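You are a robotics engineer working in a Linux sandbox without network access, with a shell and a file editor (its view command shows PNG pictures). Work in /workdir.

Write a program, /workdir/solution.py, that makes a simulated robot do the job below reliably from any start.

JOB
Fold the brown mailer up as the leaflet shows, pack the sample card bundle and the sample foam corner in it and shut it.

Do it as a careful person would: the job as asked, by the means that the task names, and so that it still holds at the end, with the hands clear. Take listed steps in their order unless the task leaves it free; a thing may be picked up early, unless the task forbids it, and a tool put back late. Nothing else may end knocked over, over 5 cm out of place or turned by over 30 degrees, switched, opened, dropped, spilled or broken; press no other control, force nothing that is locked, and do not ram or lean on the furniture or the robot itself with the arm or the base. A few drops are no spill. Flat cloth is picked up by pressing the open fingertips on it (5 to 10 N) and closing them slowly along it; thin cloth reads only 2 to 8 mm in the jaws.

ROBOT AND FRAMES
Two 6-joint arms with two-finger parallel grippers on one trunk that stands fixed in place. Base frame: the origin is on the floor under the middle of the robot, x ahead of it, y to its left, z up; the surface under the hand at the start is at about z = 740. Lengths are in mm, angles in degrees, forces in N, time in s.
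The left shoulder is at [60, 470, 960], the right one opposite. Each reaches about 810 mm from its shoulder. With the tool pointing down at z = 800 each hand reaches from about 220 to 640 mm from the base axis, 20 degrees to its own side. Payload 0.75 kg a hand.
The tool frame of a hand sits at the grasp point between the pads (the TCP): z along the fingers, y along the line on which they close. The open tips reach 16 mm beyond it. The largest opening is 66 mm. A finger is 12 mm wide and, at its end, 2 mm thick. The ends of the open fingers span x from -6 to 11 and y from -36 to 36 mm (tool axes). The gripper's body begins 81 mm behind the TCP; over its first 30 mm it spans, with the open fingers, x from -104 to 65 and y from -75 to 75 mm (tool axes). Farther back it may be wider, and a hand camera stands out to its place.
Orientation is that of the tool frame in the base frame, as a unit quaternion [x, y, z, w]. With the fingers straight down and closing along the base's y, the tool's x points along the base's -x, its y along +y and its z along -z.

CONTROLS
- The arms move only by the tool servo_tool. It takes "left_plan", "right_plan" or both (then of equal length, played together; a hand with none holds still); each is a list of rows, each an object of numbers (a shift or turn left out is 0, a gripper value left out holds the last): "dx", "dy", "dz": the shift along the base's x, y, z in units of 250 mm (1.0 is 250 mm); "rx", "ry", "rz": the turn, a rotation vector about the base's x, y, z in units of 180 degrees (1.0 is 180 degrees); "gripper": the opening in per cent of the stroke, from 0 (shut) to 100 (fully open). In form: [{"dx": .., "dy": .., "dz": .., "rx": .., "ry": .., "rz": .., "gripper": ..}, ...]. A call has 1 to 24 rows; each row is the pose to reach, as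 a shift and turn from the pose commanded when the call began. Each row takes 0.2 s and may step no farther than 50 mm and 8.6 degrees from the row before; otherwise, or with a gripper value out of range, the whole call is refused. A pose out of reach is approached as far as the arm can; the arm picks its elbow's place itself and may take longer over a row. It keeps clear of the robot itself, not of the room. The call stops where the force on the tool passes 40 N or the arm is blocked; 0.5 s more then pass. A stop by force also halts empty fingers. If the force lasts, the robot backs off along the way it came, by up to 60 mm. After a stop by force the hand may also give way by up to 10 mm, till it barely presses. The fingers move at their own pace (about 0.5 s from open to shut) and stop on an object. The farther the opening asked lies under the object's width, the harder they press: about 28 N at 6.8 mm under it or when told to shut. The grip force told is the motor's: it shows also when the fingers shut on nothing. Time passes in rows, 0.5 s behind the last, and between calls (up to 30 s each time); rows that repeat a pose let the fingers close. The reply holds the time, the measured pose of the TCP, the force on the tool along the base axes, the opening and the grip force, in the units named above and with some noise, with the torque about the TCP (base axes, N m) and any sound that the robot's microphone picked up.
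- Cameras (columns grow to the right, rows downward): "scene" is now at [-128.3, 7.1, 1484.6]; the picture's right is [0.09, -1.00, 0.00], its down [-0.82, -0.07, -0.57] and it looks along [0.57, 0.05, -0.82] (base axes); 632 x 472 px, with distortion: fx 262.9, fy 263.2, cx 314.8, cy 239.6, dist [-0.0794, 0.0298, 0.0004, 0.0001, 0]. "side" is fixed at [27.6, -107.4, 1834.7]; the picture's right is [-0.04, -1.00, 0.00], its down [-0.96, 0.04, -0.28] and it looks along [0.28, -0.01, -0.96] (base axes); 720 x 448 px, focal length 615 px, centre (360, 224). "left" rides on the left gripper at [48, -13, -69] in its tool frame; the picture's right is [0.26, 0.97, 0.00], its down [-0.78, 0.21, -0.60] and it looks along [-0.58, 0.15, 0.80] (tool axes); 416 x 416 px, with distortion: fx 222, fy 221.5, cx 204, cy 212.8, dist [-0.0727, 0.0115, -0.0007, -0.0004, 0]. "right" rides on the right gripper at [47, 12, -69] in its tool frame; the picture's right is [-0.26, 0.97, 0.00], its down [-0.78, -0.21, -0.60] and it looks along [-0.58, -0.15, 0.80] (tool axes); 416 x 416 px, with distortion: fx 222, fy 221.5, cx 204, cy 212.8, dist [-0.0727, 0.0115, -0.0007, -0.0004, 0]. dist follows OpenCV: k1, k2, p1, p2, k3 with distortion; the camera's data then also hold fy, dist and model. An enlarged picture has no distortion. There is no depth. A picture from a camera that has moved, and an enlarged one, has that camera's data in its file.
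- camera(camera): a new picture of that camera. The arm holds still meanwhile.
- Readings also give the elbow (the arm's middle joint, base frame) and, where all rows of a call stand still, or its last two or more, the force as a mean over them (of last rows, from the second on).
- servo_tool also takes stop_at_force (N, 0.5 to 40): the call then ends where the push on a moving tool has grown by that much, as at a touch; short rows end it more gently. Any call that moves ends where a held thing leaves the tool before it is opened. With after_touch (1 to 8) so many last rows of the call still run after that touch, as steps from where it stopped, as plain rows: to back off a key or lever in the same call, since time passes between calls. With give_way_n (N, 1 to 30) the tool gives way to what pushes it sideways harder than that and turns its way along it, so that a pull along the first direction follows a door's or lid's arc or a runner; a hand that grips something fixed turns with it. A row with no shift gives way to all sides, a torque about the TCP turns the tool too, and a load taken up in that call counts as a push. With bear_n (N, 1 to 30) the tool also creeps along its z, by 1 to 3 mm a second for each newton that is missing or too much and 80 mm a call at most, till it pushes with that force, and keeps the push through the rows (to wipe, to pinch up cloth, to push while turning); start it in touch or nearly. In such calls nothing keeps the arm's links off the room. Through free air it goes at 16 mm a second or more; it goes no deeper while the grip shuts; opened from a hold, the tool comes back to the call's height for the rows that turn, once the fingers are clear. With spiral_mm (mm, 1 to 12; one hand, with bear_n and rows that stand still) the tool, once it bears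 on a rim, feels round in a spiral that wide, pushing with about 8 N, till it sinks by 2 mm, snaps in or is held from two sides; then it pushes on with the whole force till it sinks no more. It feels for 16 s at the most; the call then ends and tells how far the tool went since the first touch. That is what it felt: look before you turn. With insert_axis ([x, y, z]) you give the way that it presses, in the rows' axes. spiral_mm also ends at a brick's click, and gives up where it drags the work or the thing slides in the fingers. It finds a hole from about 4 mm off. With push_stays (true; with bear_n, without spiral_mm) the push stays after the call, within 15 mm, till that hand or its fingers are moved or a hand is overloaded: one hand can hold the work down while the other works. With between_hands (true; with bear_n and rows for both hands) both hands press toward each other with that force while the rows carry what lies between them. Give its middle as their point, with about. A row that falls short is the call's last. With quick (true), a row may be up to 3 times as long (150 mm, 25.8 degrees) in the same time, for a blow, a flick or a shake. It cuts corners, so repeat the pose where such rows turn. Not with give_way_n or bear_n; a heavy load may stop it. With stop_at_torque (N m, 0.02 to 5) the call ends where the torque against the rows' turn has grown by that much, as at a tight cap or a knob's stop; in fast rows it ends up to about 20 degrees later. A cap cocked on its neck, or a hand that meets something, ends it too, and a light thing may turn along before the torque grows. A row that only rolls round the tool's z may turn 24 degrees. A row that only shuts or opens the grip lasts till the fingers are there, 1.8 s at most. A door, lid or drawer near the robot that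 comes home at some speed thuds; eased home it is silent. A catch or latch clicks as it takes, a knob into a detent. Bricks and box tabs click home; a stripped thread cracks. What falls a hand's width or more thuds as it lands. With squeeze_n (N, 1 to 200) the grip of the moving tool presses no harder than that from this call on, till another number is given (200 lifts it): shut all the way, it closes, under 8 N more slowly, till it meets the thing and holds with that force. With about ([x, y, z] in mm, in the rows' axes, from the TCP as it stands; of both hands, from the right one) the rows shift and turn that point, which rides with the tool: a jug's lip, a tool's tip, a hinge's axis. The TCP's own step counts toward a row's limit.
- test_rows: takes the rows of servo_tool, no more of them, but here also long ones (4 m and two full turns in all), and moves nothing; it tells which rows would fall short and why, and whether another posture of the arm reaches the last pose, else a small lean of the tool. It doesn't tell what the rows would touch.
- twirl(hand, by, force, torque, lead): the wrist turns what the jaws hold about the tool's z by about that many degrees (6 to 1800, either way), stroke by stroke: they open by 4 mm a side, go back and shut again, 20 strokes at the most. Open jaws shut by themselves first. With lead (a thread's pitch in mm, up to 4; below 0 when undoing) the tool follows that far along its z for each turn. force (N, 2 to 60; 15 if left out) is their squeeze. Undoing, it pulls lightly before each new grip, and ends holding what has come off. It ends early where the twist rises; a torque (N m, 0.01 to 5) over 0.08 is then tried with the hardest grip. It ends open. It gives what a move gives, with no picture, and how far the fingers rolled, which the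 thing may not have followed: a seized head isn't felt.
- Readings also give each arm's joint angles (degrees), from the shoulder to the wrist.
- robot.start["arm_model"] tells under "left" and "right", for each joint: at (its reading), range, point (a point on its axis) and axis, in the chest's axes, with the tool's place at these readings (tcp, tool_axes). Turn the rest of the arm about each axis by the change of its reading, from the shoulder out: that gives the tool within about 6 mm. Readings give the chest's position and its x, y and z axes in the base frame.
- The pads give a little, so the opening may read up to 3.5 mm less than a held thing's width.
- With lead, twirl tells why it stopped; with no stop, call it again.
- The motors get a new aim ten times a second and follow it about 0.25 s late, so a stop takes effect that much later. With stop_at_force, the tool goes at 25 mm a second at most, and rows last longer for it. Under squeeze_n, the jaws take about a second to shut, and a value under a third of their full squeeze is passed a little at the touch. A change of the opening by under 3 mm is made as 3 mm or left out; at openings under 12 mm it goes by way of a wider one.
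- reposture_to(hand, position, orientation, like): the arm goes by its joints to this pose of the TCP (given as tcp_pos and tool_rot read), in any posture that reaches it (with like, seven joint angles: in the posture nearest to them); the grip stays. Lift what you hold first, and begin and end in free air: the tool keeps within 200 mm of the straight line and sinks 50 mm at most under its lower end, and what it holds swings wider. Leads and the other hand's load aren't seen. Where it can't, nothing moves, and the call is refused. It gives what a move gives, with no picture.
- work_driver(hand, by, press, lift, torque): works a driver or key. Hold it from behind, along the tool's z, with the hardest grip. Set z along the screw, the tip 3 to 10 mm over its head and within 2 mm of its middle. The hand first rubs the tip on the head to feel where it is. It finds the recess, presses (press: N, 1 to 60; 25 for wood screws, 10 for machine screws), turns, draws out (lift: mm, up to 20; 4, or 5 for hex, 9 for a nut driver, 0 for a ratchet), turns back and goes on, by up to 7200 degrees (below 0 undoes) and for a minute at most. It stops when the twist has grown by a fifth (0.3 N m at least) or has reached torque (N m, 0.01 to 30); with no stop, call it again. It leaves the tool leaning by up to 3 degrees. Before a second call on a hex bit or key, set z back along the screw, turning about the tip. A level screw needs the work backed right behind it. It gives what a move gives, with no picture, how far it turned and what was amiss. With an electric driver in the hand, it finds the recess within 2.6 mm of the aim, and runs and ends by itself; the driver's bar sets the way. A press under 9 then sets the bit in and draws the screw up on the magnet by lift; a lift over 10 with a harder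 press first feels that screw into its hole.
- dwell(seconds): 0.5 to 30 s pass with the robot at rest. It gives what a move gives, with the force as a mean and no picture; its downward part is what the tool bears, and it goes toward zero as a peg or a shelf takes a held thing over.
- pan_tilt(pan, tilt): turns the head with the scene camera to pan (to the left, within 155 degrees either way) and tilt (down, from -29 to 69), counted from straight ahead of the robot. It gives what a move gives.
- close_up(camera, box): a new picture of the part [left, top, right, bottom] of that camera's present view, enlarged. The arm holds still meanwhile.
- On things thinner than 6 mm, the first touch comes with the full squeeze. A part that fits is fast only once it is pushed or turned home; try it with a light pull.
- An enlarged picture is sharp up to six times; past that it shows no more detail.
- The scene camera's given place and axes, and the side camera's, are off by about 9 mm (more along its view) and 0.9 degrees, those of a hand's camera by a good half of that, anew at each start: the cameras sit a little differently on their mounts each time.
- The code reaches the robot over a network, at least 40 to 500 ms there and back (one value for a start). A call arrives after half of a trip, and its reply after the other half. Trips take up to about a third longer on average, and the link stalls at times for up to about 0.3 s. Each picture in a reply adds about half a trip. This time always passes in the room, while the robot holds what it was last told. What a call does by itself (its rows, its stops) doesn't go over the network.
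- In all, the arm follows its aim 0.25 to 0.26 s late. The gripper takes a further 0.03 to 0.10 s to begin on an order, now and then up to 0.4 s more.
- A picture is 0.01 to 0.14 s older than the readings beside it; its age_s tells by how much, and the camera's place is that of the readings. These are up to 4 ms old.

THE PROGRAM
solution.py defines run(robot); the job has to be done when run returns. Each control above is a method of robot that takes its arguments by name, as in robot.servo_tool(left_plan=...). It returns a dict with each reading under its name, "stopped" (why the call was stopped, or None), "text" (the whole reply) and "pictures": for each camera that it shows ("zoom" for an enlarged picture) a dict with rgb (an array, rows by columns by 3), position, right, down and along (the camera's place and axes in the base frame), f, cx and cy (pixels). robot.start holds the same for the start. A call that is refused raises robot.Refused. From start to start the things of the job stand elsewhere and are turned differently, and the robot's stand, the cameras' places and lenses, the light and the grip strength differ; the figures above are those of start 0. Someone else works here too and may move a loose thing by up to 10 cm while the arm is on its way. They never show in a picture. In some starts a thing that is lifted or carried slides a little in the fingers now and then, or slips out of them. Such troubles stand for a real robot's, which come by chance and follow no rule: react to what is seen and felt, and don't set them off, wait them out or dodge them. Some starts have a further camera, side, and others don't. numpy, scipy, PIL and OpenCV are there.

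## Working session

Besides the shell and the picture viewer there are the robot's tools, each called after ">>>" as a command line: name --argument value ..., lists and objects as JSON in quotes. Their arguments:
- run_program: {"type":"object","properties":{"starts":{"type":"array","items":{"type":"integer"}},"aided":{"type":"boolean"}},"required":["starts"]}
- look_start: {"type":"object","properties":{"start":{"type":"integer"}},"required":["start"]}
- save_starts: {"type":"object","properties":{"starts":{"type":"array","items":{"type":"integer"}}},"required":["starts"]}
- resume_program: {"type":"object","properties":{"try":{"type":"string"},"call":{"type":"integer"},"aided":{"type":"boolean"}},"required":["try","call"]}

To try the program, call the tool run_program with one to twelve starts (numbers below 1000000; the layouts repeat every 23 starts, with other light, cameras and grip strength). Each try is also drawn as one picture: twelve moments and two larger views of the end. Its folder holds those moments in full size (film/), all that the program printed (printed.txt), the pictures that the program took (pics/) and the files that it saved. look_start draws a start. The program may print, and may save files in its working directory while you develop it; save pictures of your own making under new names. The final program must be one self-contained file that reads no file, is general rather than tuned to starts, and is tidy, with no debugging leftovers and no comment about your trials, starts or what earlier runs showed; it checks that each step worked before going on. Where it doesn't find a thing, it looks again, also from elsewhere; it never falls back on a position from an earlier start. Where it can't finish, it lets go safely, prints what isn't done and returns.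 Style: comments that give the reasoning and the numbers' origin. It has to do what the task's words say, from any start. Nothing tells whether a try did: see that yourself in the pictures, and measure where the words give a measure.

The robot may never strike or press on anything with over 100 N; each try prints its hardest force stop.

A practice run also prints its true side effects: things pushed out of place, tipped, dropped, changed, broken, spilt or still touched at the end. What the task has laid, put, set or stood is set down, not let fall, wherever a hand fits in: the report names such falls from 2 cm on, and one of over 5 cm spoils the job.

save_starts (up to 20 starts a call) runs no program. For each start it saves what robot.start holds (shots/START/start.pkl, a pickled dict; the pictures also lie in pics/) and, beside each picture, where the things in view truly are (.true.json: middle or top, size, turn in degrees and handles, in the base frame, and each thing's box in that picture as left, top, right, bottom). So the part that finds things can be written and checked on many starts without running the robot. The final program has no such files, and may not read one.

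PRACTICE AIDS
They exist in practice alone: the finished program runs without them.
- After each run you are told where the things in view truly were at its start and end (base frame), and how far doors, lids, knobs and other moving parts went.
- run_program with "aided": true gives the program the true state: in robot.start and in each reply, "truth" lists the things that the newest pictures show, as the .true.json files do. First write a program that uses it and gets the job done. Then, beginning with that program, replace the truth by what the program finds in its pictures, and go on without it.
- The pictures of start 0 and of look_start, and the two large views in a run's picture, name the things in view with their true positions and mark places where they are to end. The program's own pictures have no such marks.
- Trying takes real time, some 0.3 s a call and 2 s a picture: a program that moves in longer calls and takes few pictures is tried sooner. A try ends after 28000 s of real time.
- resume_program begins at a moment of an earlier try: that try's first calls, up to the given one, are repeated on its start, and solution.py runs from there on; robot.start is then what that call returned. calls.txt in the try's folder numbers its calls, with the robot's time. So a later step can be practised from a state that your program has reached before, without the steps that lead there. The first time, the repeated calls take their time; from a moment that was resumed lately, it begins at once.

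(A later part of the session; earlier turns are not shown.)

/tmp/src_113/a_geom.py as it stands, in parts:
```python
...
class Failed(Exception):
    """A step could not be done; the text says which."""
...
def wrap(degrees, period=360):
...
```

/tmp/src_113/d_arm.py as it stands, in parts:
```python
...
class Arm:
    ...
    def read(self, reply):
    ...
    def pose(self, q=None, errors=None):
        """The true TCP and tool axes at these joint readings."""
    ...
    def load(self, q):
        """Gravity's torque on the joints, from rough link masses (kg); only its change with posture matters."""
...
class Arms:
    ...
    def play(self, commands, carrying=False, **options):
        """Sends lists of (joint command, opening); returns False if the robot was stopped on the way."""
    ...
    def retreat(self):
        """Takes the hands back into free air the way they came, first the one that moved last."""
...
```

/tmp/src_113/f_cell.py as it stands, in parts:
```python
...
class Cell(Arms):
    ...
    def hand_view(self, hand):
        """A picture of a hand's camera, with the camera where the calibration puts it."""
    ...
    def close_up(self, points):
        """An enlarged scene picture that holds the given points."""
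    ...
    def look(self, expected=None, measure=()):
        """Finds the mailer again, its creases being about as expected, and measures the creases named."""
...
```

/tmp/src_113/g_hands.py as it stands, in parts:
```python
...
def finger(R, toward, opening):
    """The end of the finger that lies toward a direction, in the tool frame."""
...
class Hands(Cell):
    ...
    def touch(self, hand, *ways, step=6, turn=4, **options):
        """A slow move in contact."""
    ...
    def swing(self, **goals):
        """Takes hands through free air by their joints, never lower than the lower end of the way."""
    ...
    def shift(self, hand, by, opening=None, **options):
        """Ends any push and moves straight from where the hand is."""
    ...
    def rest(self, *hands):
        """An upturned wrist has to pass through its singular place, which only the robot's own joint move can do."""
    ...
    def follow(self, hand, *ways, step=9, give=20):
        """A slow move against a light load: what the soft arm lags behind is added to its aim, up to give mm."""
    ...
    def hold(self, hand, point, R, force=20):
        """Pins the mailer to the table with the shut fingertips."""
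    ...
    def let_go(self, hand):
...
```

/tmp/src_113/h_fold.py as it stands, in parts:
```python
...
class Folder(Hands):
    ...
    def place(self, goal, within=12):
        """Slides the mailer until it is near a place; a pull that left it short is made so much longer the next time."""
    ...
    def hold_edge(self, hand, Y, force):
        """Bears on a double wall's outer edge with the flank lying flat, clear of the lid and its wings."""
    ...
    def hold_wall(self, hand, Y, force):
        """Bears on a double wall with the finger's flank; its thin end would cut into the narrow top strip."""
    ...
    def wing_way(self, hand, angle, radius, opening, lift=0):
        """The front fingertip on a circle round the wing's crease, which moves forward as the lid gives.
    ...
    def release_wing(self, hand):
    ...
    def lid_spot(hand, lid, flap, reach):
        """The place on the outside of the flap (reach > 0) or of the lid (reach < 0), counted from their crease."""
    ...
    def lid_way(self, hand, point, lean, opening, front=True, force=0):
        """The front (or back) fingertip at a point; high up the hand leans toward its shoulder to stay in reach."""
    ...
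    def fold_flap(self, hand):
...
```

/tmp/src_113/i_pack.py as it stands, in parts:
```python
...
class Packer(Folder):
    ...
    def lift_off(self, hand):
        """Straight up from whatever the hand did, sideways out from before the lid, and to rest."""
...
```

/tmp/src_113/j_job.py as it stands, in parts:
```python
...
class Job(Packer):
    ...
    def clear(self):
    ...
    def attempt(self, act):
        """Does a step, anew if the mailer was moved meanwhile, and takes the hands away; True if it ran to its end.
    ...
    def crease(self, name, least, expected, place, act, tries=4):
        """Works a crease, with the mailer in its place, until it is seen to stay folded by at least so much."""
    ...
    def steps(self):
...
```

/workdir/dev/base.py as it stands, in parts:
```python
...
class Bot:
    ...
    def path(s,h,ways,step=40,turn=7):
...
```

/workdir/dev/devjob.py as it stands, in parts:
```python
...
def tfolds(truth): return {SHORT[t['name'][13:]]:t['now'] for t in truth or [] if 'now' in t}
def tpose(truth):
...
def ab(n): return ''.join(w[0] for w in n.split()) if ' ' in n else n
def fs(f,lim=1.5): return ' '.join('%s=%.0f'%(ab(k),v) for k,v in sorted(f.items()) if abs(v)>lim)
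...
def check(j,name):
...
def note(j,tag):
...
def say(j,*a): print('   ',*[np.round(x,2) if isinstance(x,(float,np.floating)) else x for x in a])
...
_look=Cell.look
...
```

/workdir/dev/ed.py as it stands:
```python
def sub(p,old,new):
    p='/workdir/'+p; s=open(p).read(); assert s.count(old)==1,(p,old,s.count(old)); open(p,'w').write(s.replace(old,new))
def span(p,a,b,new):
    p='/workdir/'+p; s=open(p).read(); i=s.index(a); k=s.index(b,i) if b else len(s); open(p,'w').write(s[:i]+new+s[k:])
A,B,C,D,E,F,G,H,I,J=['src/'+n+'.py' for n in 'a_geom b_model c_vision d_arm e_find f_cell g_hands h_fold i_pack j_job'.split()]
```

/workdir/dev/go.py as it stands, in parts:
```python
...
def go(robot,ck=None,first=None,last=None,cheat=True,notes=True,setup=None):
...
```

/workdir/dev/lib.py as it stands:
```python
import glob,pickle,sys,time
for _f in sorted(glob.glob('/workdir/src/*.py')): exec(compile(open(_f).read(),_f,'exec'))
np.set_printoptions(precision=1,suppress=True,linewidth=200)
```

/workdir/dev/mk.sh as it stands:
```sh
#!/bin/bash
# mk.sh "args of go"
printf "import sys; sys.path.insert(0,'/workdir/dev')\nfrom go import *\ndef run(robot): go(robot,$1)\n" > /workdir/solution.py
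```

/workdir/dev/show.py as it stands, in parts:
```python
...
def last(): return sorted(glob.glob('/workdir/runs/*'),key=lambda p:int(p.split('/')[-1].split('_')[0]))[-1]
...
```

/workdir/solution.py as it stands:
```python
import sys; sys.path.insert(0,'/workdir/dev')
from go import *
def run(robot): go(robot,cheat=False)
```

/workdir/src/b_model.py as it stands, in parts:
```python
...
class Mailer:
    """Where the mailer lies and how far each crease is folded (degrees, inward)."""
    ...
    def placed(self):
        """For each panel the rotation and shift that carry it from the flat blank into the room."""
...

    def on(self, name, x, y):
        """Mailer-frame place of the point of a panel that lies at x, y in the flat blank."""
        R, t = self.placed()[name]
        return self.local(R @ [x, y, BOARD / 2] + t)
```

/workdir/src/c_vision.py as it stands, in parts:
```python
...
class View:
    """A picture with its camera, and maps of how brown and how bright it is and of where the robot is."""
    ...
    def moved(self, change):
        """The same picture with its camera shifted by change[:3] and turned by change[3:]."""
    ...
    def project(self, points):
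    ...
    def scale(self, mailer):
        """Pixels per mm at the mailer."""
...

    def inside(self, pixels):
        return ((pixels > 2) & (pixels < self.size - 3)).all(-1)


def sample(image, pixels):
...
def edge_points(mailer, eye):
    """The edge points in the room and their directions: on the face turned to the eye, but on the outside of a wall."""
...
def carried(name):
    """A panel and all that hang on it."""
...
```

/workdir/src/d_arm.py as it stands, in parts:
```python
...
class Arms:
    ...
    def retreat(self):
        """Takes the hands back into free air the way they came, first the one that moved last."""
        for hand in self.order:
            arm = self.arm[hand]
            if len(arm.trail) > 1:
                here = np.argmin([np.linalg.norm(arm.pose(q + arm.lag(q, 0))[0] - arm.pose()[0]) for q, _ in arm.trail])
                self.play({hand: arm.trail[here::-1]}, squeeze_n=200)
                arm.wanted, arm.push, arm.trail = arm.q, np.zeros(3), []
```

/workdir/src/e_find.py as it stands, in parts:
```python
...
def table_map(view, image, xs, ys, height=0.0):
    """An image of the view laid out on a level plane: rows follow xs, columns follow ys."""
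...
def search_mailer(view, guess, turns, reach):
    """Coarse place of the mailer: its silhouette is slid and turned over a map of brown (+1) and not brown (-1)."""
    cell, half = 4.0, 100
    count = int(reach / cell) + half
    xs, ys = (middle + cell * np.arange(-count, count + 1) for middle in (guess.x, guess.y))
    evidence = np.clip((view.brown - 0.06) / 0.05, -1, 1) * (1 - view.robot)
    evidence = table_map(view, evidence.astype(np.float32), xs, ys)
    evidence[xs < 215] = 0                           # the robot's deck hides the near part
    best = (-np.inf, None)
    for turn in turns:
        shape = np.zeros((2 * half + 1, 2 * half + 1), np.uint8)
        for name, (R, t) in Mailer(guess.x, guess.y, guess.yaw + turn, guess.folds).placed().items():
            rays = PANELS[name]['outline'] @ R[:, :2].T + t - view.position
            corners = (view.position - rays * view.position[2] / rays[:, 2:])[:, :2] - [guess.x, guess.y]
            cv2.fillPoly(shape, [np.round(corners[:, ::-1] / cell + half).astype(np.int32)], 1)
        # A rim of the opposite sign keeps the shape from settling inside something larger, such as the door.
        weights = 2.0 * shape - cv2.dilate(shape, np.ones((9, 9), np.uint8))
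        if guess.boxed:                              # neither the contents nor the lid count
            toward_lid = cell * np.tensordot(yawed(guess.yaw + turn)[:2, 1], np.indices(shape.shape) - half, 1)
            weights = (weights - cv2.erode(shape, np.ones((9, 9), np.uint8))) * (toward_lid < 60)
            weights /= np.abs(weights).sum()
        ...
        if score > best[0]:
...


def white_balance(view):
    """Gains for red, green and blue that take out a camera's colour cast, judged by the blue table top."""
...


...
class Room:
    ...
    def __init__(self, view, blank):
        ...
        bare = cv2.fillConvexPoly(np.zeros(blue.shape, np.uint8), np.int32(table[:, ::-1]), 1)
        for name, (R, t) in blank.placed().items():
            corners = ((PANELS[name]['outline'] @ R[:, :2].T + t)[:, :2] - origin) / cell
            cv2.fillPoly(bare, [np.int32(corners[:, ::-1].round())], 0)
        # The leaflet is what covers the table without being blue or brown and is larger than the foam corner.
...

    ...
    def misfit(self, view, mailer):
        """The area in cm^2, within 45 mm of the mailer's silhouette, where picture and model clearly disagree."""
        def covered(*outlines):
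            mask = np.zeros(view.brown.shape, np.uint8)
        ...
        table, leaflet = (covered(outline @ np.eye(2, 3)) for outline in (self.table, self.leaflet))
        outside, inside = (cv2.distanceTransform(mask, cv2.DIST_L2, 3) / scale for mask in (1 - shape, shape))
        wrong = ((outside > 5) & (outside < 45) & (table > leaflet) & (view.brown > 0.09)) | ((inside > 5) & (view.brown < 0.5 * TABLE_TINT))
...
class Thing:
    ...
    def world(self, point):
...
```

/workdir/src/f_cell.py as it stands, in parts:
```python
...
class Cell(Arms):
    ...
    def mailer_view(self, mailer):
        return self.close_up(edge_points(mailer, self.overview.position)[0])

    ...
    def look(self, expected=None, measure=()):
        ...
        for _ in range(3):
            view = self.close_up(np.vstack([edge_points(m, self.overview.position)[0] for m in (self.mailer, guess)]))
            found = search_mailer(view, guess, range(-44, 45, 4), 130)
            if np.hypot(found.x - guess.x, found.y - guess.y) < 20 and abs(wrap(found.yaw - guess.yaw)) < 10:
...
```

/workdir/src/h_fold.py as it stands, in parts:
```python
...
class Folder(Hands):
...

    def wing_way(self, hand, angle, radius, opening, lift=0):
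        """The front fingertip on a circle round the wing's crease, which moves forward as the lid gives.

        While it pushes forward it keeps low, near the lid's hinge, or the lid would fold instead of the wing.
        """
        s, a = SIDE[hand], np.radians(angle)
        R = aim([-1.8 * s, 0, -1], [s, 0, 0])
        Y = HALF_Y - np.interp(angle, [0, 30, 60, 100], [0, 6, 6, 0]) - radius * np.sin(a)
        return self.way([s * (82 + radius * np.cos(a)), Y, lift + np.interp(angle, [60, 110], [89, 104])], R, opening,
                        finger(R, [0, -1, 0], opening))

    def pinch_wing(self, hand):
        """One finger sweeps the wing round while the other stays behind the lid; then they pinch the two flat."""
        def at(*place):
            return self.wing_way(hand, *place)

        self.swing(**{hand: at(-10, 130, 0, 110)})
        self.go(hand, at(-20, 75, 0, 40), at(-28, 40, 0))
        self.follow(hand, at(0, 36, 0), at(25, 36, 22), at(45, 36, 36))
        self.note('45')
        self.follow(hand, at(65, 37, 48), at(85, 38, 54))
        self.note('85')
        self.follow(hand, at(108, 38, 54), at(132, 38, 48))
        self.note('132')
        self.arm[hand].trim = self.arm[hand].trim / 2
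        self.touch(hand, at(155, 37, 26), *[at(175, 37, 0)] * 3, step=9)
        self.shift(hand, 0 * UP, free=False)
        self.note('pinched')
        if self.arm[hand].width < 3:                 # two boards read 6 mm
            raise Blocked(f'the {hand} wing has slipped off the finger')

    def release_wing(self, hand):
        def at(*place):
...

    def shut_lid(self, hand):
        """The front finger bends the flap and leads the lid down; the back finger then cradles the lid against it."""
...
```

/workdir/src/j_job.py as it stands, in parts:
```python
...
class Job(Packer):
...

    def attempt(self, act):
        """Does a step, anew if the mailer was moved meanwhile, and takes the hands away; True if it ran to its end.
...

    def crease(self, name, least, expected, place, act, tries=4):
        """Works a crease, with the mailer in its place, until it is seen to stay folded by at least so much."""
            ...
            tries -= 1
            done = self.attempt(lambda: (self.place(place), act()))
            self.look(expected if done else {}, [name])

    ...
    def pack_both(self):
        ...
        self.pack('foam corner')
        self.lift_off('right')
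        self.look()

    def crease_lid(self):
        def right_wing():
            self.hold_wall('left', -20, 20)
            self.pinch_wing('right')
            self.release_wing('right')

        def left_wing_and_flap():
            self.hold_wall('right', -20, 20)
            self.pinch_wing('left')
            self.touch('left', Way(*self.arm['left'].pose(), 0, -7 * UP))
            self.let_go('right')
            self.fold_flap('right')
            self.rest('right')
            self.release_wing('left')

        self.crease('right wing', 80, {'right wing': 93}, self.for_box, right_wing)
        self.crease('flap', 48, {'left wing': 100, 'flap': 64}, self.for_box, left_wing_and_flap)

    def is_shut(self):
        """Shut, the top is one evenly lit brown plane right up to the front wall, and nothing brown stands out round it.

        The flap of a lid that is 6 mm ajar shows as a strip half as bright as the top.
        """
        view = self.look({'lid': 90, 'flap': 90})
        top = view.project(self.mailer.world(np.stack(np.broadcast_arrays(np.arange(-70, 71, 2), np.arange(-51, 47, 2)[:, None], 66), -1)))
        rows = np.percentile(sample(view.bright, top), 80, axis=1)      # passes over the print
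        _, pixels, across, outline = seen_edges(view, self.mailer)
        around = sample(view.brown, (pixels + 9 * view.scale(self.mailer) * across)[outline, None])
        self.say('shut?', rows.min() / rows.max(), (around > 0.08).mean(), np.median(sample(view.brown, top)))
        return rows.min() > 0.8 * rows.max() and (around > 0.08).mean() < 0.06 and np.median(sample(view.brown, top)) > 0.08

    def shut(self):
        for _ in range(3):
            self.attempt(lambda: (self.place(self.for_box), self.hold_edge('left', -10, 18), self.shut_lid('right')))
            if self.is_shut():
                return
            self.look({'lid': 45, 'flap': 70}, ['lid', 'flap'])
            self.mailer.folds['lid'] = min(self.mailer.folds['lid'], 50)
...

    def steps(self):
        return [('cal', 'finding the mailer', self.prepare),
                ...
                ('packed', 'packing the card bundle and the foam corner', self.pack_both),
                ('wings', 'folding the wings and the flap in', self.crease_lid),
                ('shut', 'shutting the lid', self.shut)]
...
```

```bash
cd /workdir/dev; cat > /tmp/e1.py <<'EOF'
from ed import *
# shared silhouette and evidence
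sub(C,'''    def inside(self, pixels):
''','''    def evidence(self):
        """+1 where the picture is brown, -1 where it is not, and 0 on the robot."""
        return np.clip((self.brown - 0.06) / 0.05, -1, 1) * (1 - self.robot)

    def covered(self, outlines):
        """The pixels that some polygons in the room cover."""
        mask = np.zeros(self.brown.shape, np.uint8)
        for points in outlines:
            cv2.fillPoly(mask, [np.int32(self.project(points).round())], 1)
        return mask

    def inside(self, pixels):
''')
sub(B,'''    def on(self, name, x, y):''','''    def outlines(self):
        return [PANELS[name]['outline'] @ R[:, :2].T + t for name, (R, t) in self.placed().items()]

    def on(self, name, x, y):''')
sub(E,'''    evidence = np.clip((view.brown - 0.06) / 0.05, -1, 1) * (1 - view.robot)
    evidence = table_map(view, evidence.astype(np.float32), xs, ys)
''','''    evidence = table_map(view, view.evidence(), xs, ys)
''')
sub(E,'''        for name, (R, t) in Mailer(guess.x, guess.y, guess.yaw + turn, guess.folds).placed().items():
            rays = PANELS[name]['outline'] @ R[:, :2].T + t - view.position
''','''        for outline in Mailer(guess.x, guess.y, guess.yaw + turn, guess.folds).outlines():
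            rays = outline - view.position
''')
sub(E,'''        for name, (R, t) in blank.placed().items():
            corners = ((PANELS[name]['outline'] @ R[:, :2].T + t)[:, :2] - origin) / cell
''','''        for outline in blank.outlines():
            corners = (outline[:, :2] - origin) / cell
''')
span(E,'''        def covered(*outlines):''','''        outside, inside =''','''        scale, shape = view.scale(mailer), view.covered(mailer.outlines())
        table, leaflet = (view.covered([outline @ np.eye(2, 3)]) for outline in (self.table, self.leaflet))
''')
sub(F,'''            view = self.close_up(np.vstack([edge_points(m, self.overview.position)[0] for m in (self.mailer, guess)]))
''','''            view = self.close_up(np.vstack(self.mailer.outlines() + guess.outlines() + [guess.world([[-130, -100, 0], [130, -100, 0]])]))
''')
sub(F,'''        return self.close_up(edge_points(mailer, self.overview.position)[0])''','''        return self.close_up(np.vstack(mailer.outlines()))''')
# retreat
sub(D,'''        """Takes the hands back into free air the way they came, first the one that moved last."""''',
'''        """Takes the hands back into free air the way they came, first the one that moved last.

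        Jaws that have been open do not shut again on the way, or they might carry the mailer off.
        """''')
sub(D,'''                self.play({hand: arm.trail[here::-1]}, squeeze_n=200)
''','''                commands, openings = zip(*arm.trail[here::-1])
                openings = np.maximum(openings, np.minimum(np.maximum.accumulate(openings), 20))
                self.play({hand: list(zip(commands, openings))}, squeeze_n=200)
''')
# wings
span(H,'    def wing_way(','    def release_wing','''    def wing_way(self, hand, angle, radius, opening, lift=0):
        """The front fingertip on a circle round the wing's crease, which moves forward as the lid gives.

        While it pushes forward it keeps low, near the lid's hinge, or the lid would fold instead of the wing;
        as the push turns inward it climbs away from the wing's rounded lower edge.
        """
        s, a = SIDE[hand], np.radians(angle)
        R = aim([-1.8 * s, 0, -1], [s, 0, 0])
        Y = HALF_Y - np.interp(angle, [0, 30, 60, 100], [0, 6, 6, 0]) - radius * np.sin(a)
        return self.way([s * (82 + radius * np.cos(a)), Y, lift + np.interp(angle, [15, 45, 65, 100], [89, 96, 103, 108])], R, opening,
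                        finger(R, [0, -1, 0], opening))

    def pinch_wing(self, hand):
        """One finger sweeps the wing round while the other stays behind the lid; True if they then pinch the two flat."""
        def at(*place):
            return self.wing_way(hand, *place)

        self.swing(**{hand: at(-10, 130, 0, 110)})
        self.go(hand, at(-20, 75, 0, 40), at(-28, 40, 0))
        self.follow(hand, at(0, 36, 0), at(25, 34, 22), at(45, 31, 36))
        self.note('45')
        self.follow(hand, at(65, 31, 48), at(85, 33, 54))
        self.note('85')
        self.follow(hand, at(108, 35, 54), at(132, 37, 48))
        self.note('132')
        self.arm[hand].trim = self.arm[hand].trim / 2
        self.touch(hand, at(155, 37, 26), *[at(175, 37, 0)] * 3, step=9)
        self.shift(hand, 0 * UP, free=False)
        self.note('pinched')
        return 3.5 < self.arm[hand].width < 12       # two boards read 6 mm

''')
sub(H,'''    def shut_lid(self, hand):''','''    def open_lid(self, hand):
        """Pushes a lid that hangs half shut back upright by the flap's free edge, with the finger's flank under that."""
        def at(lid, clear=0):
            edge = self.lid_spot(hand, lid, self.mailer.folds['flap'], 58)
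            return self.lid_way(hand, edge + [0, -2 - clear, -14], 35, 0)

        lid = self.mailer.folds['lid']
        start = at(lid, 22)
        self.swing(**{hand: Way(start.p + 95 * UP, start.R, 0)})
        self.go(hand, start, step=25)
        self.follow(hand, *[at(angle) for angle in np.linspace(lid, -9, 6)], step=12, give=10)
        self.note('opened')
        self.shift(hand, [0, -60, 0], step=15, free=False)
        self.shift(hand, [SIDE[hand] * 150, 0, 20])

    def shut_lid(self, hand):''')
span(J,'    def attempt(self, act):','    def crease(','''    def attempt(self, act, place=None):
        """Does a step with the mailer in its place, anew if it was moved meanwhile, and takes the hands away.

        One stop may be the joints' friction; at the second the step is broken off. Returns whether it was carried out.
        """
        for _ in range(4):
            trouble, done, self.patience = None, False, 1
            try:
                if place:
                    self.place(place)
                done = act() is not False
            except (Moved, Blocked) as reason:
                trouble = reason
            self.patience = np.inf
            if trouble:
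                self.say('TROUBLE', trouble)
                self.retreat()
            self.clear()
            if not isinstance(trouble, Moved):
                return done
            self.look()
        raise trouble

''')
sub(J,'''            done = self.attempt(lambda: (self.place(place), act()))
            self.look(expected if done else {}, [name])''','''            self.look(expected if self.attempt(act, place) else {}, [name])''')
span(J,'''        self.lift_off('right')
        self.look()
''','    def steps(','''        self.lift_off('right')

    def survey_lid(self, expected):
        """Measures the lid, its flap and its wings by their silhouettes; returns the scene camera's view.

        From the front a leaning lid looks like a folded flap, so the right hand's camera adds a view from the side.
        A wing that is folded far enough shows in neither, and keeps its expected angle unless it is seen to stand out.
        """
        front = self.look(expected)
        self.swing(right=self.way([265, -10, 300], aim([-0.15, 0, -1], [1, 0, 0]), OPEN))
        side = self.hand_view('right')
        side = View(side.data, white_balance(side)).at(side.position, side.axes)
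        self.rest('right')
        self.mailer = fit_lid([front, side], self.mailer)
        self.say('lid', *[self.mailer.folds[name] for name in carried('lid')])
        return front

    def crease_lid(self):
        """Does whatever is still to do until the lid stands upright with its wings and its flap folded in."""
        def upright():
            self.hold_edge('left', -10, 18)
            self.open_lid('right')

        def right_wing():
            self.hold_wall('left', -20, 20)
            pinched = self.pinch_wing('right')
            self.release_wing('right')
            return pinched

        def left_wing_and_flap():
            self.hold_wall('right', -20, 20)
            pinched = self.pinch_wing('left')
            if pinched:
                self.touch('left', Way(*self.arm['left'].pose(), 0, -7 * UP))
                self.let_go('right')
                self.fold_flap('right')
                self.rest('right')
            self.release_wing('left')
            return pinched

        for _ in range(8):
            folds = self.mailer.folds
            if folds['lid'] > 20:
                act, expected = upright, {}
            elif folds['right wing'] < 85:
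                act, expected = right_wing, {'right wing': 95}
            elif folds['left wing'] < 85 or folds['flap'] < 48:
                act, expected = left_wing_and_flap, {'left wing': 102}
            else:
                return
            self.survey_lid(expected if self.attempt(act, self.for_box) else {})
        raise Failed('the wings and the flap do not stay folded')

    def fold_wings(self):
        self.survey_lid({'left wing': 0, 'right wing': 0})
        self.crease_lid()

    def is_flush(self, view):
        """Shut, the top is one evenly lit plane right up to the front wall.

        The flap of a lid that is 6 mm ajar shows as a strip half as bright as the top.
        """
        top = view.project(self.mailer.world(np.stack(np.broadcast_arrays(np.arange(-70, 71, 2), np.arange(-51, 47, 2)[:, None], 66), -1)))
        rows = np.percentile(sample(view.bright, top), 80, axis=1)      # passes over the print
        self.say('flush?', rows.min() / rows.max())
        return rows.min() > 0.8 * rows.max()

    def shut(self):
        tucked = False
        for _ in range(5):
            if tucked:                               # the flap is inside, so a push on the lid is all that is missing
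                self.attempt(lambda: self.hold('right', (10, -30, 66), aim([-0.2, 0, -1], [1, 0, 0]), 18))
            else:
                self.crease_lid()
                self.attempt(lambda: (self.hold_edge('left', -10, 18), self.shut_lid('right')), self.for_box)
            view = self.survey_lid({'flap': 90})
            folds = self.mailer.folds
            tucked = folds['lid'] > 66 and min(folds['flap'], folds['left wing'], folds['right wing']) > 70
            if tucked and folds['lid'] > 84 and self.is_flush(view):
                return
        raise Failed('the lid is not shut')

''')
sub(J,"'folding the wings and the flap in', self.crease_lid","'folding the wings and the flap in', self.fold_wings")
sub(E,'''def white_balance(view):''','''def fit_lid(views, box):
    """The folds of the lid and of what hangs on it whose silhouettes agree best with some views."""
    maps = [view.evidence() / view.scale(box) ** 2 for view in views]

    def merit(mailer):
        """In mm^2; where the pictures cannot tell, 2 mm^2 for each degree keep a fold as expected."""
        agreed = sum(float((view.covered(mailer.outlines()) * evidence).sum()) for view, evidence in zip(views, maps))
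        return agreed - 2 * sum(abs(mailer.folds[name] - box.folds[name]) for name in ('flap', 'left wing', 'right wing'))

    best = box
    for lids, flaps in ((range(-12, 91, 6), range(0, 106, 15)), (range(-4, 5, 2), range(-10, 11, 5))):
        lid, flap = (0, 0) if best is box else (best.folds['lid'], best.folds['flap'])
        best = max((best.but({'lid': min(lid + a, 91), 'flap': flap + b}) for a in lids for b in flaps), key=merit)
        for wing in ('left wing', 'right wing'):
            best = max((best.but({wing: angle}) for angle in (box.folds[wing], *range(-20, 71, 10))), key=merit)
    return best


def white_balance(view):''')
EOF
PYTHONPATH=. python3 /tmp/e1.py; cat dry.py go.py
```

```text
import sys,os,runpy; sys.path.insert(0,'/workdir/dev')
import devjob
os.makedirs('/tmp/dry',exist_ok=True); os.chdir('/tmp/dry')
runpy.run_path('/workdir/solution.py')['run'](devjob.Dry())
from devjob import *
from coll import *
import traceback
def go(robot,ck=None,first=None,last=None,cheat=True,notes=True,setup=None):
    if ck: ck='/workdir/runs/%s/ck_%s.pkl'%tuple(ck.split(':'))
    j=begin(robot,Job,ck); D=getattr(j,'dry',0); j.cheat=cheat
    out=sys.stdout
    if not D: sys.stdout=open('notes.txt','w',buffering=1)
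    if not notes: j.note=lambda t:0; j.foot=lambda h,t:0
    if D:
        st=int(os.environ.get('ST',12)); watch(j,os.environ.get('PAN','') or False)
        L=glob.glob('/workdir/runs/084_start%d/log.pkl'%st)
        if L: p=[p for k,p in pickle.load(open(L[0],'rb')) if p['tag']=='all'][0]; v=View(p).moved(p['scene_error'])
        else: v=View(pickle.load(open('/workdir/shots/%d/start.pkl'%st,'rb'))['pictures']['scene'])
        v=View(v.data,white_balance(v)).at(v.position,v.axes); m0=search_mailer(v,Mailer(350,0,0),range(0,360,4),260)
        j.room=Room(v,m0); T={n:find_thing(v,n,np.array([450,0,0]),(230,540)) for n in PACKING}
        if not ck: j.mailer=m0
        j.confirm=lambda:0; j.look_among=lambda o,m:(j.look(o[0]),o[0])[1]; j.is_shut=lambda:True; j.find=lambda n:T[n]; j.hand_view=lambda h:0; j.holds=lambda n:True; j.say=lambda *a:(a[0] in('park','load')) and say(j,*a)
        import lib; lib.find_thing=lambda v,n,*a,**k:T[n]
        sd=j.set_down
        def set_down(t,*a): T[t.name]=t; return sd(t,*a)
        j.set_down=set_down
    if setup: setup(j)
    S=[(n,f) for n,_,f in j.steps()]; names=[n for n,_ in S]
    if ck and not first: first=names[names.index(ck.split('ck_')[1][:-4])+1]
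    try:
        for n,f in S[names.index(first or 'cal'):names.index(last or 'shut')+1]:
            f(); check(j,n)
            if D: print('==',n)
            if n=='shut': print('DONE',file=out)
    except Failed as e: print('FAILED',e); print('FAILED',e,file=out); D or j.back_off()
    except Exception: traceback.print_exc(file=out)
    finally: sys.stdout=out; end(j)
    return j
def guard(j):
    f=j.fold_front_ear
    def g(h):
        f(h); v=tf(j,'front',(0,-70,30),100); print('   front after ear',v,tf.__globals__['fs'](tfolds(j.robot.truth)))
        if v<74 or tfolds(j.robot.truth).get(h+' front ear',90)<60: raise Failed('front %.0f'%v)
    if not getattr(j,'dry',0): j.fold_front_ear=g
def pick_ck(robot,cks):
    """Chooses among checkpoints 'try:ck' the one whose joint readings fit robot.start."""
    def dist(c):
        r=pickle.load(open('/workdir/runs/%s/ck_%s.pkl'%tuple(c.split(':')),'rb'))['reply']
        return sum(np.abs(np.array(r[h+'_joint angles'])-robot.start[h+'_joint angles']).sum() for h in HANDS)+abs(r['time']-robot.start['time'])/10
    return min(cks,key=dist)
def multi(robot,jobs,**k):
    c=pick_ck(robot,list(jobs)); print('ck',c); return go(robot,c,*jobs[c],cheat=False,**k)
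```

```bash
cd /workdir/dev; cat > /tmp/e1.py <<'EOF'
from ed import *
sub(J,"aim([-0.2, 0, -1], [1, 0, 0]), 18))","aim([-0.2, 0, -1], [1, 0, 0]), 14))")
sub('dev/go.py',"j.is_shut=lambda:True;","j.is_flush=lambda v:True; j.survey_lid=lambda e:drysurvey(j,e);")
sub('dev/go.py',"def guard(j):","""def drysurvey(j,e):
    j.swing(right=j.way([265, -10, 300], aim([-0.15, 0, -1], [1, 0, 0]), OPEN)); j.rest('right'); f=dict(e)
    if e.get('left wing',0)>90: f['flap']=64
    if not e: f.update(lid=4,flap=30)
    if 'flap' in e:
        j.nshut=getattr(j,'nshut',0)+1; f.update([{},dict(lid=45,flap=30),dict(lid=78,flap=92),dict(lid=90)][j.nshut])
    j.mailer=j.mailer.but(f); print('survey',f)
def guard(j):""")
s=open('devjob.py').read()
if '_survey' not in s:
    open('devjob.py','a').write('''
_survey=Job.survey_lid
def devsurvey(j,e):
    v=_survey(j,e); f=tfolds(j.robot.truth); print('    true',fs({n:f[n] for n in carried('lid') if n in f},-1)); check(j,j.robot.n); return v
Job.survey_lid=devsurvey
''')
EOF
PYTHONPATH=. python3 /tmp/e1.py; ./mk.sh "'113_start2:packed',cheat=False"; ST=2 PAN=body python3 dry.py 2>&1 | tail -40
```

```text
survey {'left wing': 0, 'right wing': 0}
   ! follow:96 touch:40 r cam:right wing=2;
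   ! pinch_wing:410 touch:40 r rail:right wing=1; r cam:right wing=0;
   ! shift:69 go:36 r rail:right wing=1; r cam:right wing=1;
   ! release_wing:420 touch:40 r rail:right wing=-0; r cam:right wing=-0;
survey {'right wing': 95}
   ! follow:96 touch:40 l cam:left wing=2;
   ! pinch_wing:410 touch:40 l rail:left wing=1; l cam:left wing=0;
   ! shift:69 go:36 l rail:left wing=1; l cam:left wing=1;
   ! release_wing:420 touch:40 l rail:left wing=-1; l cam:left wing=-1;
survey {'left wing': 102, 'flap': 64}
== wings
   ! follow:96 touch:40 r cam:flap=-0;
   ! follow:96 touch:40 r rail:flap=5;
   ! follow:96 touch:40 r rail:flap=-1;
   ! shut_lid:498 touch:40 r rail:flap=-1;
   ! shut_lid:499 go:36 r rail:flap=1;
survey {'flap': 30, 'lid': 45}
survey {'lid': 4, 'flap': 30}
survey {'left wing': 102, 'flap': 64}
   ! follow:96 touch:40 r cam:flap=2;
   ! follow:96 touch:40 r cam:flap=-1;
   ! follow:96 touch:40 r rail:flap=-1;
   ! shut_lid:490 touch:40 r rail:flap=-1; r wrist:flap=-0; r d405:flap=5;
   ! shut_lid:492 touch:40 r rail:flap=-1; r wrist:flap=1;
   ! shut_lid:498 touch:40 r rail:flap=-1; r wrist:flap=6;
   ! shut_lid:499 go:36 r rail:flap=6;
survey {'flap': 92, 'lid': 78}
survey {'flap': 90, 'lid': 90}
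== shut
DONE
```

```bash
cd /workdir/dev; cat > t77.py <<'EOF'
import sys,pickle,glob,numpy as np,collections
sys.path.insert(0,'/workdir/dev'); sys.path.insert(0,'/workdir')
from devjob import *
import devjob
from multiprocessing import Pool
def one(d):
    L=pickle.load(open(d+'/log.pkl','rb')); room=pickle.load(open(d+'/ck_packed.pkl','rb')); end=room['n']; room=room['job']['room']; out=[]
    for k,(c,p) in enumerate(L):
        if not p['tag'].startswith('look') or c!='scene_zoom' or p['n']>end or L[k-1][0]=='scene': continue
        v=View(p,p['gains']).moved(p['scene_error']); j=object.__new__(Cell); j.mailer=Mailer(*p['mailer']); j.overview=v; j.close_up=lambda P:v; j.scene=lambda:v
        M=[m for m in p['tag'][5:].split(',') if m]; g=dict(p['guess'][3])
        if Mailer(*p['guess']).boxed: g.update(back=89,lid=0,flap=0)
        devjob._look(j,g,M); m=j.mailer; tp=tpose(p['truth']); f=tfolds(p['truth'])
        out.append((p['n'],np.array([m.x-tp[0],m.y-tp[1],wrap(m.yaw-tp[2])]),{n:(m.folds[n],f.get(n,np.nan)) for n in M},room.misfit(v,m) if 'wing' in p['tag'] and p['n']>300 else None))
    med=np.median([o[1] for o in out],0)
    return d[14:]+' off: '+' '.join('%d:%s'%(o[0],np.round(o[1]-med).astype(int).tolist()) for o in out if np.abs(o[1]-med).max()>3.5 and o[3] is None)+' | folds: '+' '.join('%d:%s=%.0f/%.0f'%(o[0],ab(n),*x) for o in out for n,x in o[2].items() if abs(x[0]-x[1])>10 and o[3] is None)+' | misfits: '+' '.join('%.0f'%o[3] for o in out if o[3] is not None)
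for r in Pool(2).imap(one,sorted(glob.glob('/workdir/runs/113_start*'))): print(r)
EOF
time python3 t77.py; grep -h misfits ../runs/113_start*/notes.txt
```

```text
113_start12 off:  | folds:  | misfits: 0 203 149 48 0 99 39 38
113_start13 off:  | folds:  | misfits: 0 150 64 115 0 106 41 39
113_start14 off:  | folds:  | misfits: 0 213 177 184 0 111 43 41
113_start15 off:  | folds:  | misfits: 0 188 65 163 0 99 38 37
113_start16 off:  | folds:  | misfits: 0 183 164 188 0 115 44 42
113_start18 off:  | folds:  | misfits: 0 195 140 125 0 103 37 37
113_start19 off:  | folds:  | misfits: 0 181 67 167 0 107 45 42
113_start2 off:  | folds:  | misfits: 0 153 45 147 2 102 41 39
113_start20 off:  | folds:  | misfits: 0 131 44 42 1 105 42 40
113_start21 off:  | folds:  | misfits: 0 153 68 66 0 100 39 38
113_start5 off:  | folds:  | misfits: 0 201 149 146 0 106 41 39
113_start9 off:  | folds:  | misfits: 0 194 110 63 0 108 43 41
    misfits 0.18 140.26 158.71 71.58
    misfits 0.0 97.24 37.5 36.23
    misfits 0.05 159.74 39.16 153.44
    misfits 0.0 105.73 40.63 39.31
    misfits 0.06 205.13 40.53 179.36
    misfits 0.0 111.09 43.41 40.65
    misfits 0.19 182.11 136.44 62.75
    misfits 0.0 98.94 37.9 36.75
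    misfits 0.06 211.72 167.74 160.03
    misfits 0.0 113.6 33.73 35.53
    misfits 0.11 194.92 143.13 169.27
    misfits 0.0 100.93 34.71 34.3
    misfits 0.0 181.23 68.15 165.63
    misfits 0.0 107.22 44.61 42.13
    misfits 0.11 151.92 44.51 145.29
    misfits 0.0 101.33 32.97 34.89
    misfits 0.07 137.82 44.55 71.75
    misfits 0.08 105.05 41.63 40.22
    misfits 0.0 184.3 161.51 169.85
    misfits 0.0 101.82 29.94 30.24
    misfits 0.17 187.35 38.78 152.39
    misfits 0.0 111.77 32.98 33.53
    misfits 0.21 192.03 111.44 62.88
    misfits 0.0 107.65 42.68 41.31
real	1m51.376s
user	3m33.436s
sys	0m4.137s
```

```bash
cd /workdir; dev/mk.sh "cheat=False"
```

```text
(no output)
```

>>> run_program --starts '[0,1,3,4,6,7,8,10,11,13,17,22]' --aided true

```text
start 0: the program ran to its end; ended at 1108 s after 696 calls; force stops 9, the hardest at 52 N; side effects: none; picture: runs/114_start0/film.png
truly, at the start (base frame, mm): brown mailer middle [289.0, -76.0, 741.0], turned -112.0 degrees; sample card bundle middle [326.0, 258.0, 748.0], turned 141.0 degrees; brown mailer inside top [293.0, -77.0, 743.0], turned -112.0 degrees; sample foam corner middle [416.0, -374.0, 748.0], turned 79.0 degrees; brown mailer left wall top middle [348.0, 72.0, 741.0], turned to 0.0 degrees (shut 90.0, open 0.0); brown mailer left outer wall middle [335.0, 40.0, 741.0], turned to -0.0 degrees (shut 90.0, open 0.0); brown mailer left inner wall middle [361.0, 104.0, 741.0], turned to 0.0 degrees (shut 90.0, open 0.0); brown mailer left back ear middle [412.0, -2.0, 741.0], turned to 0.0 degrees (shut 90.0, open 0.0); brown mailer left front ear middle [251.0, 63.0, 741.0], turned to -0.0 degrees (shut 90.0, open 0.0); brown mailer back wall middle [371.0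, -109.0, 741.0], turned to -0.0 degrees (shut 90.0, open 0.0); brown mailer front wall middle [207.0, -43.0, 741.0], turned to 0.0 degrees (shut 90.0, open 0.0); brown mailer left lid wing middle [490.0, -44.0, 741.0], turned to 0.0 degrees (shut 90.0, open 0.0); brown mailer right back ear middle [326.0, -215.0, 741.0], turned to 0.0 degrees (shut 90.0, open 0.0); brown mailer right lid wing middle [412.0, -239.0, 741.0], turned to 0.0 degrees (shut 90.0, open 0.0); brown mailer lid middle [451.0, -141.0, 741.0], turned to -0.0 degrees (shut 90.0, open 0.0); brown mailer right outer wall middle [242.0, -192.0, 741.0], turned to -0.0 degrees (shut 90.0, open 0.0)
truly, at the end (base frame, mm): brown mailer middle [237.0, -144.0, 798.0], turned -52.0 degrees; sample card bundle middle [366.0, 406.0, 748.0], turned -30.0 degrees; brown mailer inside top [238.0, -143.0, 794.0], turned -52.0 degrees; sample foam corner middle [416.0, -374.0, 748.0], turned 79.0 degrees; brown mailer right front ear middle [315.0, -197.0, 829.0], turned to 89.5 degrees (shut 90.0, open 0.0); brown mailer right outer wall middle [319.0, -198.0, 798.0], turned to 89.6 degrees (shut 90.0, open 0.0); brown mailer right inner wall middle [315.0, -193.0, 798.0], turned to 86.3 degrees (shut 90.0, open 0.0); brown mailer right wall top middle [341.0, -176.0, 798.0], turned to 93.0 degrees (shut 90.0, open 0.0); brown mailer right back ear middle [315.0, -197.0, 767.0], turned to 89.5 degrees (shut 90.0, open 0.0); brown mailer front wall middle [262.0, -124.0, 854.0], turned to 91.2 degrees (shut 90.0, open 0.0); brown mailer right lid wing middle [394.0, -155.0, 742.0], turned to 0.2 degrees (shut 90.0, open 0.0); brown mailer back wall middle [261.0, -124.0, 742.0], turned to 90.2 degrees (shut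 90.0, open 0.0); mailer leaflet middle [656.0, -430.0, 873.0], turned -90.0 degrees; brown mailer left front ear middle [206.0, -55.0, 829.0], turned to 91.7 degrees (shut 90.0, open 0.0); brown mailer lid middle [330.0, -72.0, 742.0], turned to 0.6 degrees (shut 90.0, open 0.0); brown mailer left back ear middle [204.0, -53.0, 767.0], turned to 86.6 degrees (shut 90.0, open 0.0)
truly, parts that move: brown mailer left wall top turns from 90 (shut) to 0 (open) degrees: 0 at the start, -6.9 to 4.5 on the way, 1 at the end; brown mailer left outer wall turns from 90 (shut) to 0 (open) degrees: -0 at the start, -0 to 90.8 on the way, 56.1 at the end; brown mailer left inner wall turns from 90 (shut) to 0 (open) degrees: 0 at the start, -16.7 to 55.8 on the way, 2.7 at the end; brown mailer left back ear turns from 90 (shut) to 0 (open) degrees: 0 at the start, -1.8 to 155 on the way, 86.6 at the end; brown mailer left front ear turns from 90 (shut) to 0 (open) degrees: -0 at the start, -51.1 to 172 on the way, 91.7 at the end; brown mailer back wall turns from 90 (shut) to 0 (open) degrees: -0 at the start, -2 to 128.6 on the way, 90.2 at the end; brown mailer front wall turns from 90 (shut) to 0 (open) degrees: 0 at the start, 0 to 154.4 on the way, 91.2 at the end; brown mailer left lid wing turns from 90 (shut) to 0 (open) degrees: 0 at the start, 0 to 46.2 on the way, 33.1 at the end
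FAILED the left wall is not locked

start 1: the program ran to its end; ended at 1344 s after 804 calls; force stops 2, the hardest at 54 N; side effects: none; picture: runs/114_start1/film.png
truly, at the start (base frame, mm): brown mailer middle [302.0, 64.0, 741.0], turned -97.0 degrees; sample card bundle middle [355.0, 382.0, 748.0], turned 32.0 degrees; brown mailer inside top [306.0, 63.0, 743.0], turned -97.0 degrees; sample foam corner middle [315.0, -273.0, 748.0], turned 108.0 degrees; brown mailer right wall top middle [284.0, -95.0, 741.0], turned to 0.0 degrees (shut 90.0, open 0.0); brown mailer right inner wall middle [280.0, -129.0, 741.0], turned to 0.0 degrees (shut 90.0, open 0.0); brown mailer right back ear middle [375.0, -61.0, 741.0], turned to 0.0 degrees (shut 90.0, open 0.0); brown mailer right outer wall middle [288.0, -61.0, 741.0], turned to -0.0 degrees (shut 90.0, open 0.0); brown mailer right lid wing middle [464.0, -61.0, 741.0], turned to 0.0 degrees (shut 90.0, open 0.0); brown mailer right front ear middle [203.0, -41.0, 741.0], turned to -0.0 degrees (shut 90.0, open 0.0); brown mailer left inner wall middle [324.0, 256.0, 741.0], turned to 0.0 degrees (shut 90.0, open 0.0); brown mailer back wall middle [390.0, 54.0, 741.0], turned to -0.0 degrees (shut 90.0, open 0.0); brown mailer left back ear middle [401.0, 168.0, 741.0], turned to 0.0 degrees (shut 90.0, open 0.0); brown mailer left wall top middle [320.0, 222.0, 741.0], turned to 0.0 degrees (shut 90.0, open 0.0); brown mailer left lid wing middle [488.0, 148.0, 741.0], turned to 0.0 degrees (shut 90.0, open 0.0); brown mailer lid middle [476.0, 44.0, 741.0], turned to -0.0 degrees (shut 90.0, open 0.0)
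truly, at the end (base frame, mm): brown mailer middle [347.0, 10.0, 741.0], turned -92.0 degrees; sample card bundle middle [350.0, 48.0, 751.0], turned -94.0 degrees; brown mailer inside top [351.0, 10.0, 743.0], turned -92.0 degrees; sample foam corner middle [335.0, -26.0, 751.0], turned -93.0 degrees; brown mailer left wall top middle [350.0, 100.0, 804.0], turned to 93.8 degrees (shut 90.0, open 0.0); brown mailer left front ear middle [319.0, 101.0, 772.0], turned to 89.5 degrees (shut 90.0, open 0.0); brown mailer left outer wall middle [351.0, 104.0, 773.0], turned to 89.6 degrees (shut 90.0, open 0.0); brown mailer right wall top middle [344.0, -80.0, 804.0], turned to 94.0 degrees (shut 90.0, open 0.0); brown mailer left inner wall middle [350.0, 96.0, 773.0], turned to 85.6 degrees (shut 90.0, open 0.0); brown mailer left back ear middle [381.0, 99.0, 771.0], turned to 89.5 degrees (shut 90.0, open 0.0); brown mailer left lid wing middle [351.0, 87.0, 780.0], turned to 103.3 degrees (shut 90.0, open 0.0); brown mailer right outer wall middle [344.0, -83.0, 773.0], turned to 89.6 degrees (shut 90.0, open 0.0); brown mailer right front ear middle [312.0, -79.0, 772.0], turned to 89.5 degrees (shut 90.0, open 0.0); brown mailer right inner wall middle [344.0, -76.0, 773.0], turned to 85.3 degrees (shut 90.0, open 0.0); brown mailer right back ear middle [375.0, -81.0, 771.0], turned to 89.5 degrees (shut 90.0, open 0.0); brown mailer right lid wing middle [345.0, -70.0, 779.0], turned to 94.9 degrees (shut 90.0, open 0.0)
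truly, parts that move: brown mailer right wall top turns from 90 (shut) to 0 (open) degrees: 0 at the start, -0.5 to 95 on the way, 94 at the end; brown mailer right inner wall turns from 90 (shut) to 0 (open) degrees: 0 at the start, -0.6 to 133.7 on the way, 85.3 at the end; brown mailer right back ear turns from 90 (shut) to 0 (open) degrees: 0 at the start, -4.2 to 157.6 on the way, 89.5 at the end; brown mailer right outer wall turns from 90 (shut) to 0 (open) degrees: -0 at the start, -0.1 to 90.5 on the way, 89.6 at the end; brown mailer right lid wing turns from 90 (shut) to 0 (open) degrees: 0 at the start, -1.5 to 172 on the way, 94.9 at the end; brown mailer right front ear turns from 90 (shut) to 0 (open) degrees: -0 at the start, -55.5 to 169.7 on the way, 89.5 at the end; brown mailer left inner wall turns from 90 (shut) to 0 (open) degrees: 0 at the start, -0.3 to 135.4 on the way, 85.6 at the end; brown mailer back wall turns from 90 (shut) to 0 (open) degrees: -0 at the start, -0.1 to 125.9 on the way, 89.7 at the end
DONE

start 3: the program ran to its end; ended at 1739 s after 996 calls; force stops 1, the hardest at 40 N; side effects: none; picture: runs/114_start3/film.png
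truly, at the start (base frame, mm): brown mailer middle [372.0, 7.0, 741.0], turned -53.0 degrees; sample card bundle middle [593.0, 298.0, 748.0], turned -44.0 degrees; brown mailer inside top [375.0, 9.0, 743.0], turned -53.0 degrees; sample foam corner middle [356.0, -371.0, 748.0], turned -116.0 degrees; brown mailer right front ear middle [372.0, -137.0, 741.0], turned to -0.0 degrees (shut 90.0, open 0.0); brown mailer front wall middle [302.0, -46.0, 741.0], turned to 0.0 degrees (shut 90.0, open 0.0); brown mailer right outer wall middle [448.0, -93.0, 741.0], turned to -0.0 degrees (shut 90.0, open 0.0); brown mailer right wall top middle [469.0, -120.0, 741.0], turned to 0.0 degrees (shut 90.0, open 0.0); brown mailer right inner wall middle [489.0, -148.0, 741.0], turned to 0.0 degrees (shut 90.0, open 0.0); brown mailer left front ear middle [234.0, 46.0, 741.0], turned to -0.0 degrees (shut 90.0, open 0.0); brown mailer right back ear middle [511.0, -32.0, 741.0], turned to 0.0 degrees (shut 90.0, open 0.0); brown mailer back wall middle [442.0, 60.0, 741.0], turned to -0.0 degrees (shut 90.0, open 0.0); brown mailer left outer wall middle [297.0, 107.0, 741.0], turned to -0.0 degrees (shut 90.0, open 0.0); brown mailer left wall top middle [276.0, 135.0, 741.0], turned to 0.0 degrees (shut 90.0, open 0.0)
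truly, at the end (base frame, mm): brown mailer middle [330.0, 11.0, 742.0], turned -101.0 degrees; sample card bundle middle [341.0, 47.0, 751.0], turned -102.0 degrees; brown mailer inside top [334.0, 10.0, 743.0], turned -101.0 degrees; sample foam corner middle [323.0, -23.0, 752.0], turned -100.0 degrees; brown mailer right lid wing middle [348.0, -98.0, 858.0], turned to 23.3 degrees (shut 90.0, open 0.0); brown mailer left lid wing middle [392.0, 105.0, 859.0], turned to 13.3 degrees (shut 90.0, open 0.0); brown mailer left wall top middle [348.0, 99.0, 804.0], turned to 94.9 degrees (shut 90.0, open 0.0); brown mailer left front ear middle [317.0, 105.0, 772.0], turned to 89.5 degrees (shut 90.0, open 0.0); brown mailer left outer wall middle [348.0, 103.0, 773.0], turned to 89.6 degrees (shut 90.0, open 0.0); brown mailer right wall top middle [312.0, -78.0, 804.0], turned to 92.8 degrees (shut 90.0, open 0.0); brown mailer left inner wall middle [347.0, 96.0, 773.0], turned to 84.8 degrees (shut 90.0, open 0.0); brown mailer left back ear middle [378.0, 93.0, 771.0], turned to 89.5 degrees (shut 90.0, open 0.0); brown mailer right outer wall middle [312.0, -81.0, 773.0], turned to 89.6 degrees (shut 90.0, open 0.0); brown mailer right back ear middle [343.0, -84.0, 771.0], turned to 89.5 degrees (shut 90.0, open 0.0); brown mailer right inner wall middle [313.0, -74.0, 773.0], turned to 86.6 degrees (shut 90.0, open 0.0); brown mailer right front ear middle [281.0, -71.0, 772.0], turned to 89.5 degrees (shut 90.0, open 0.0)
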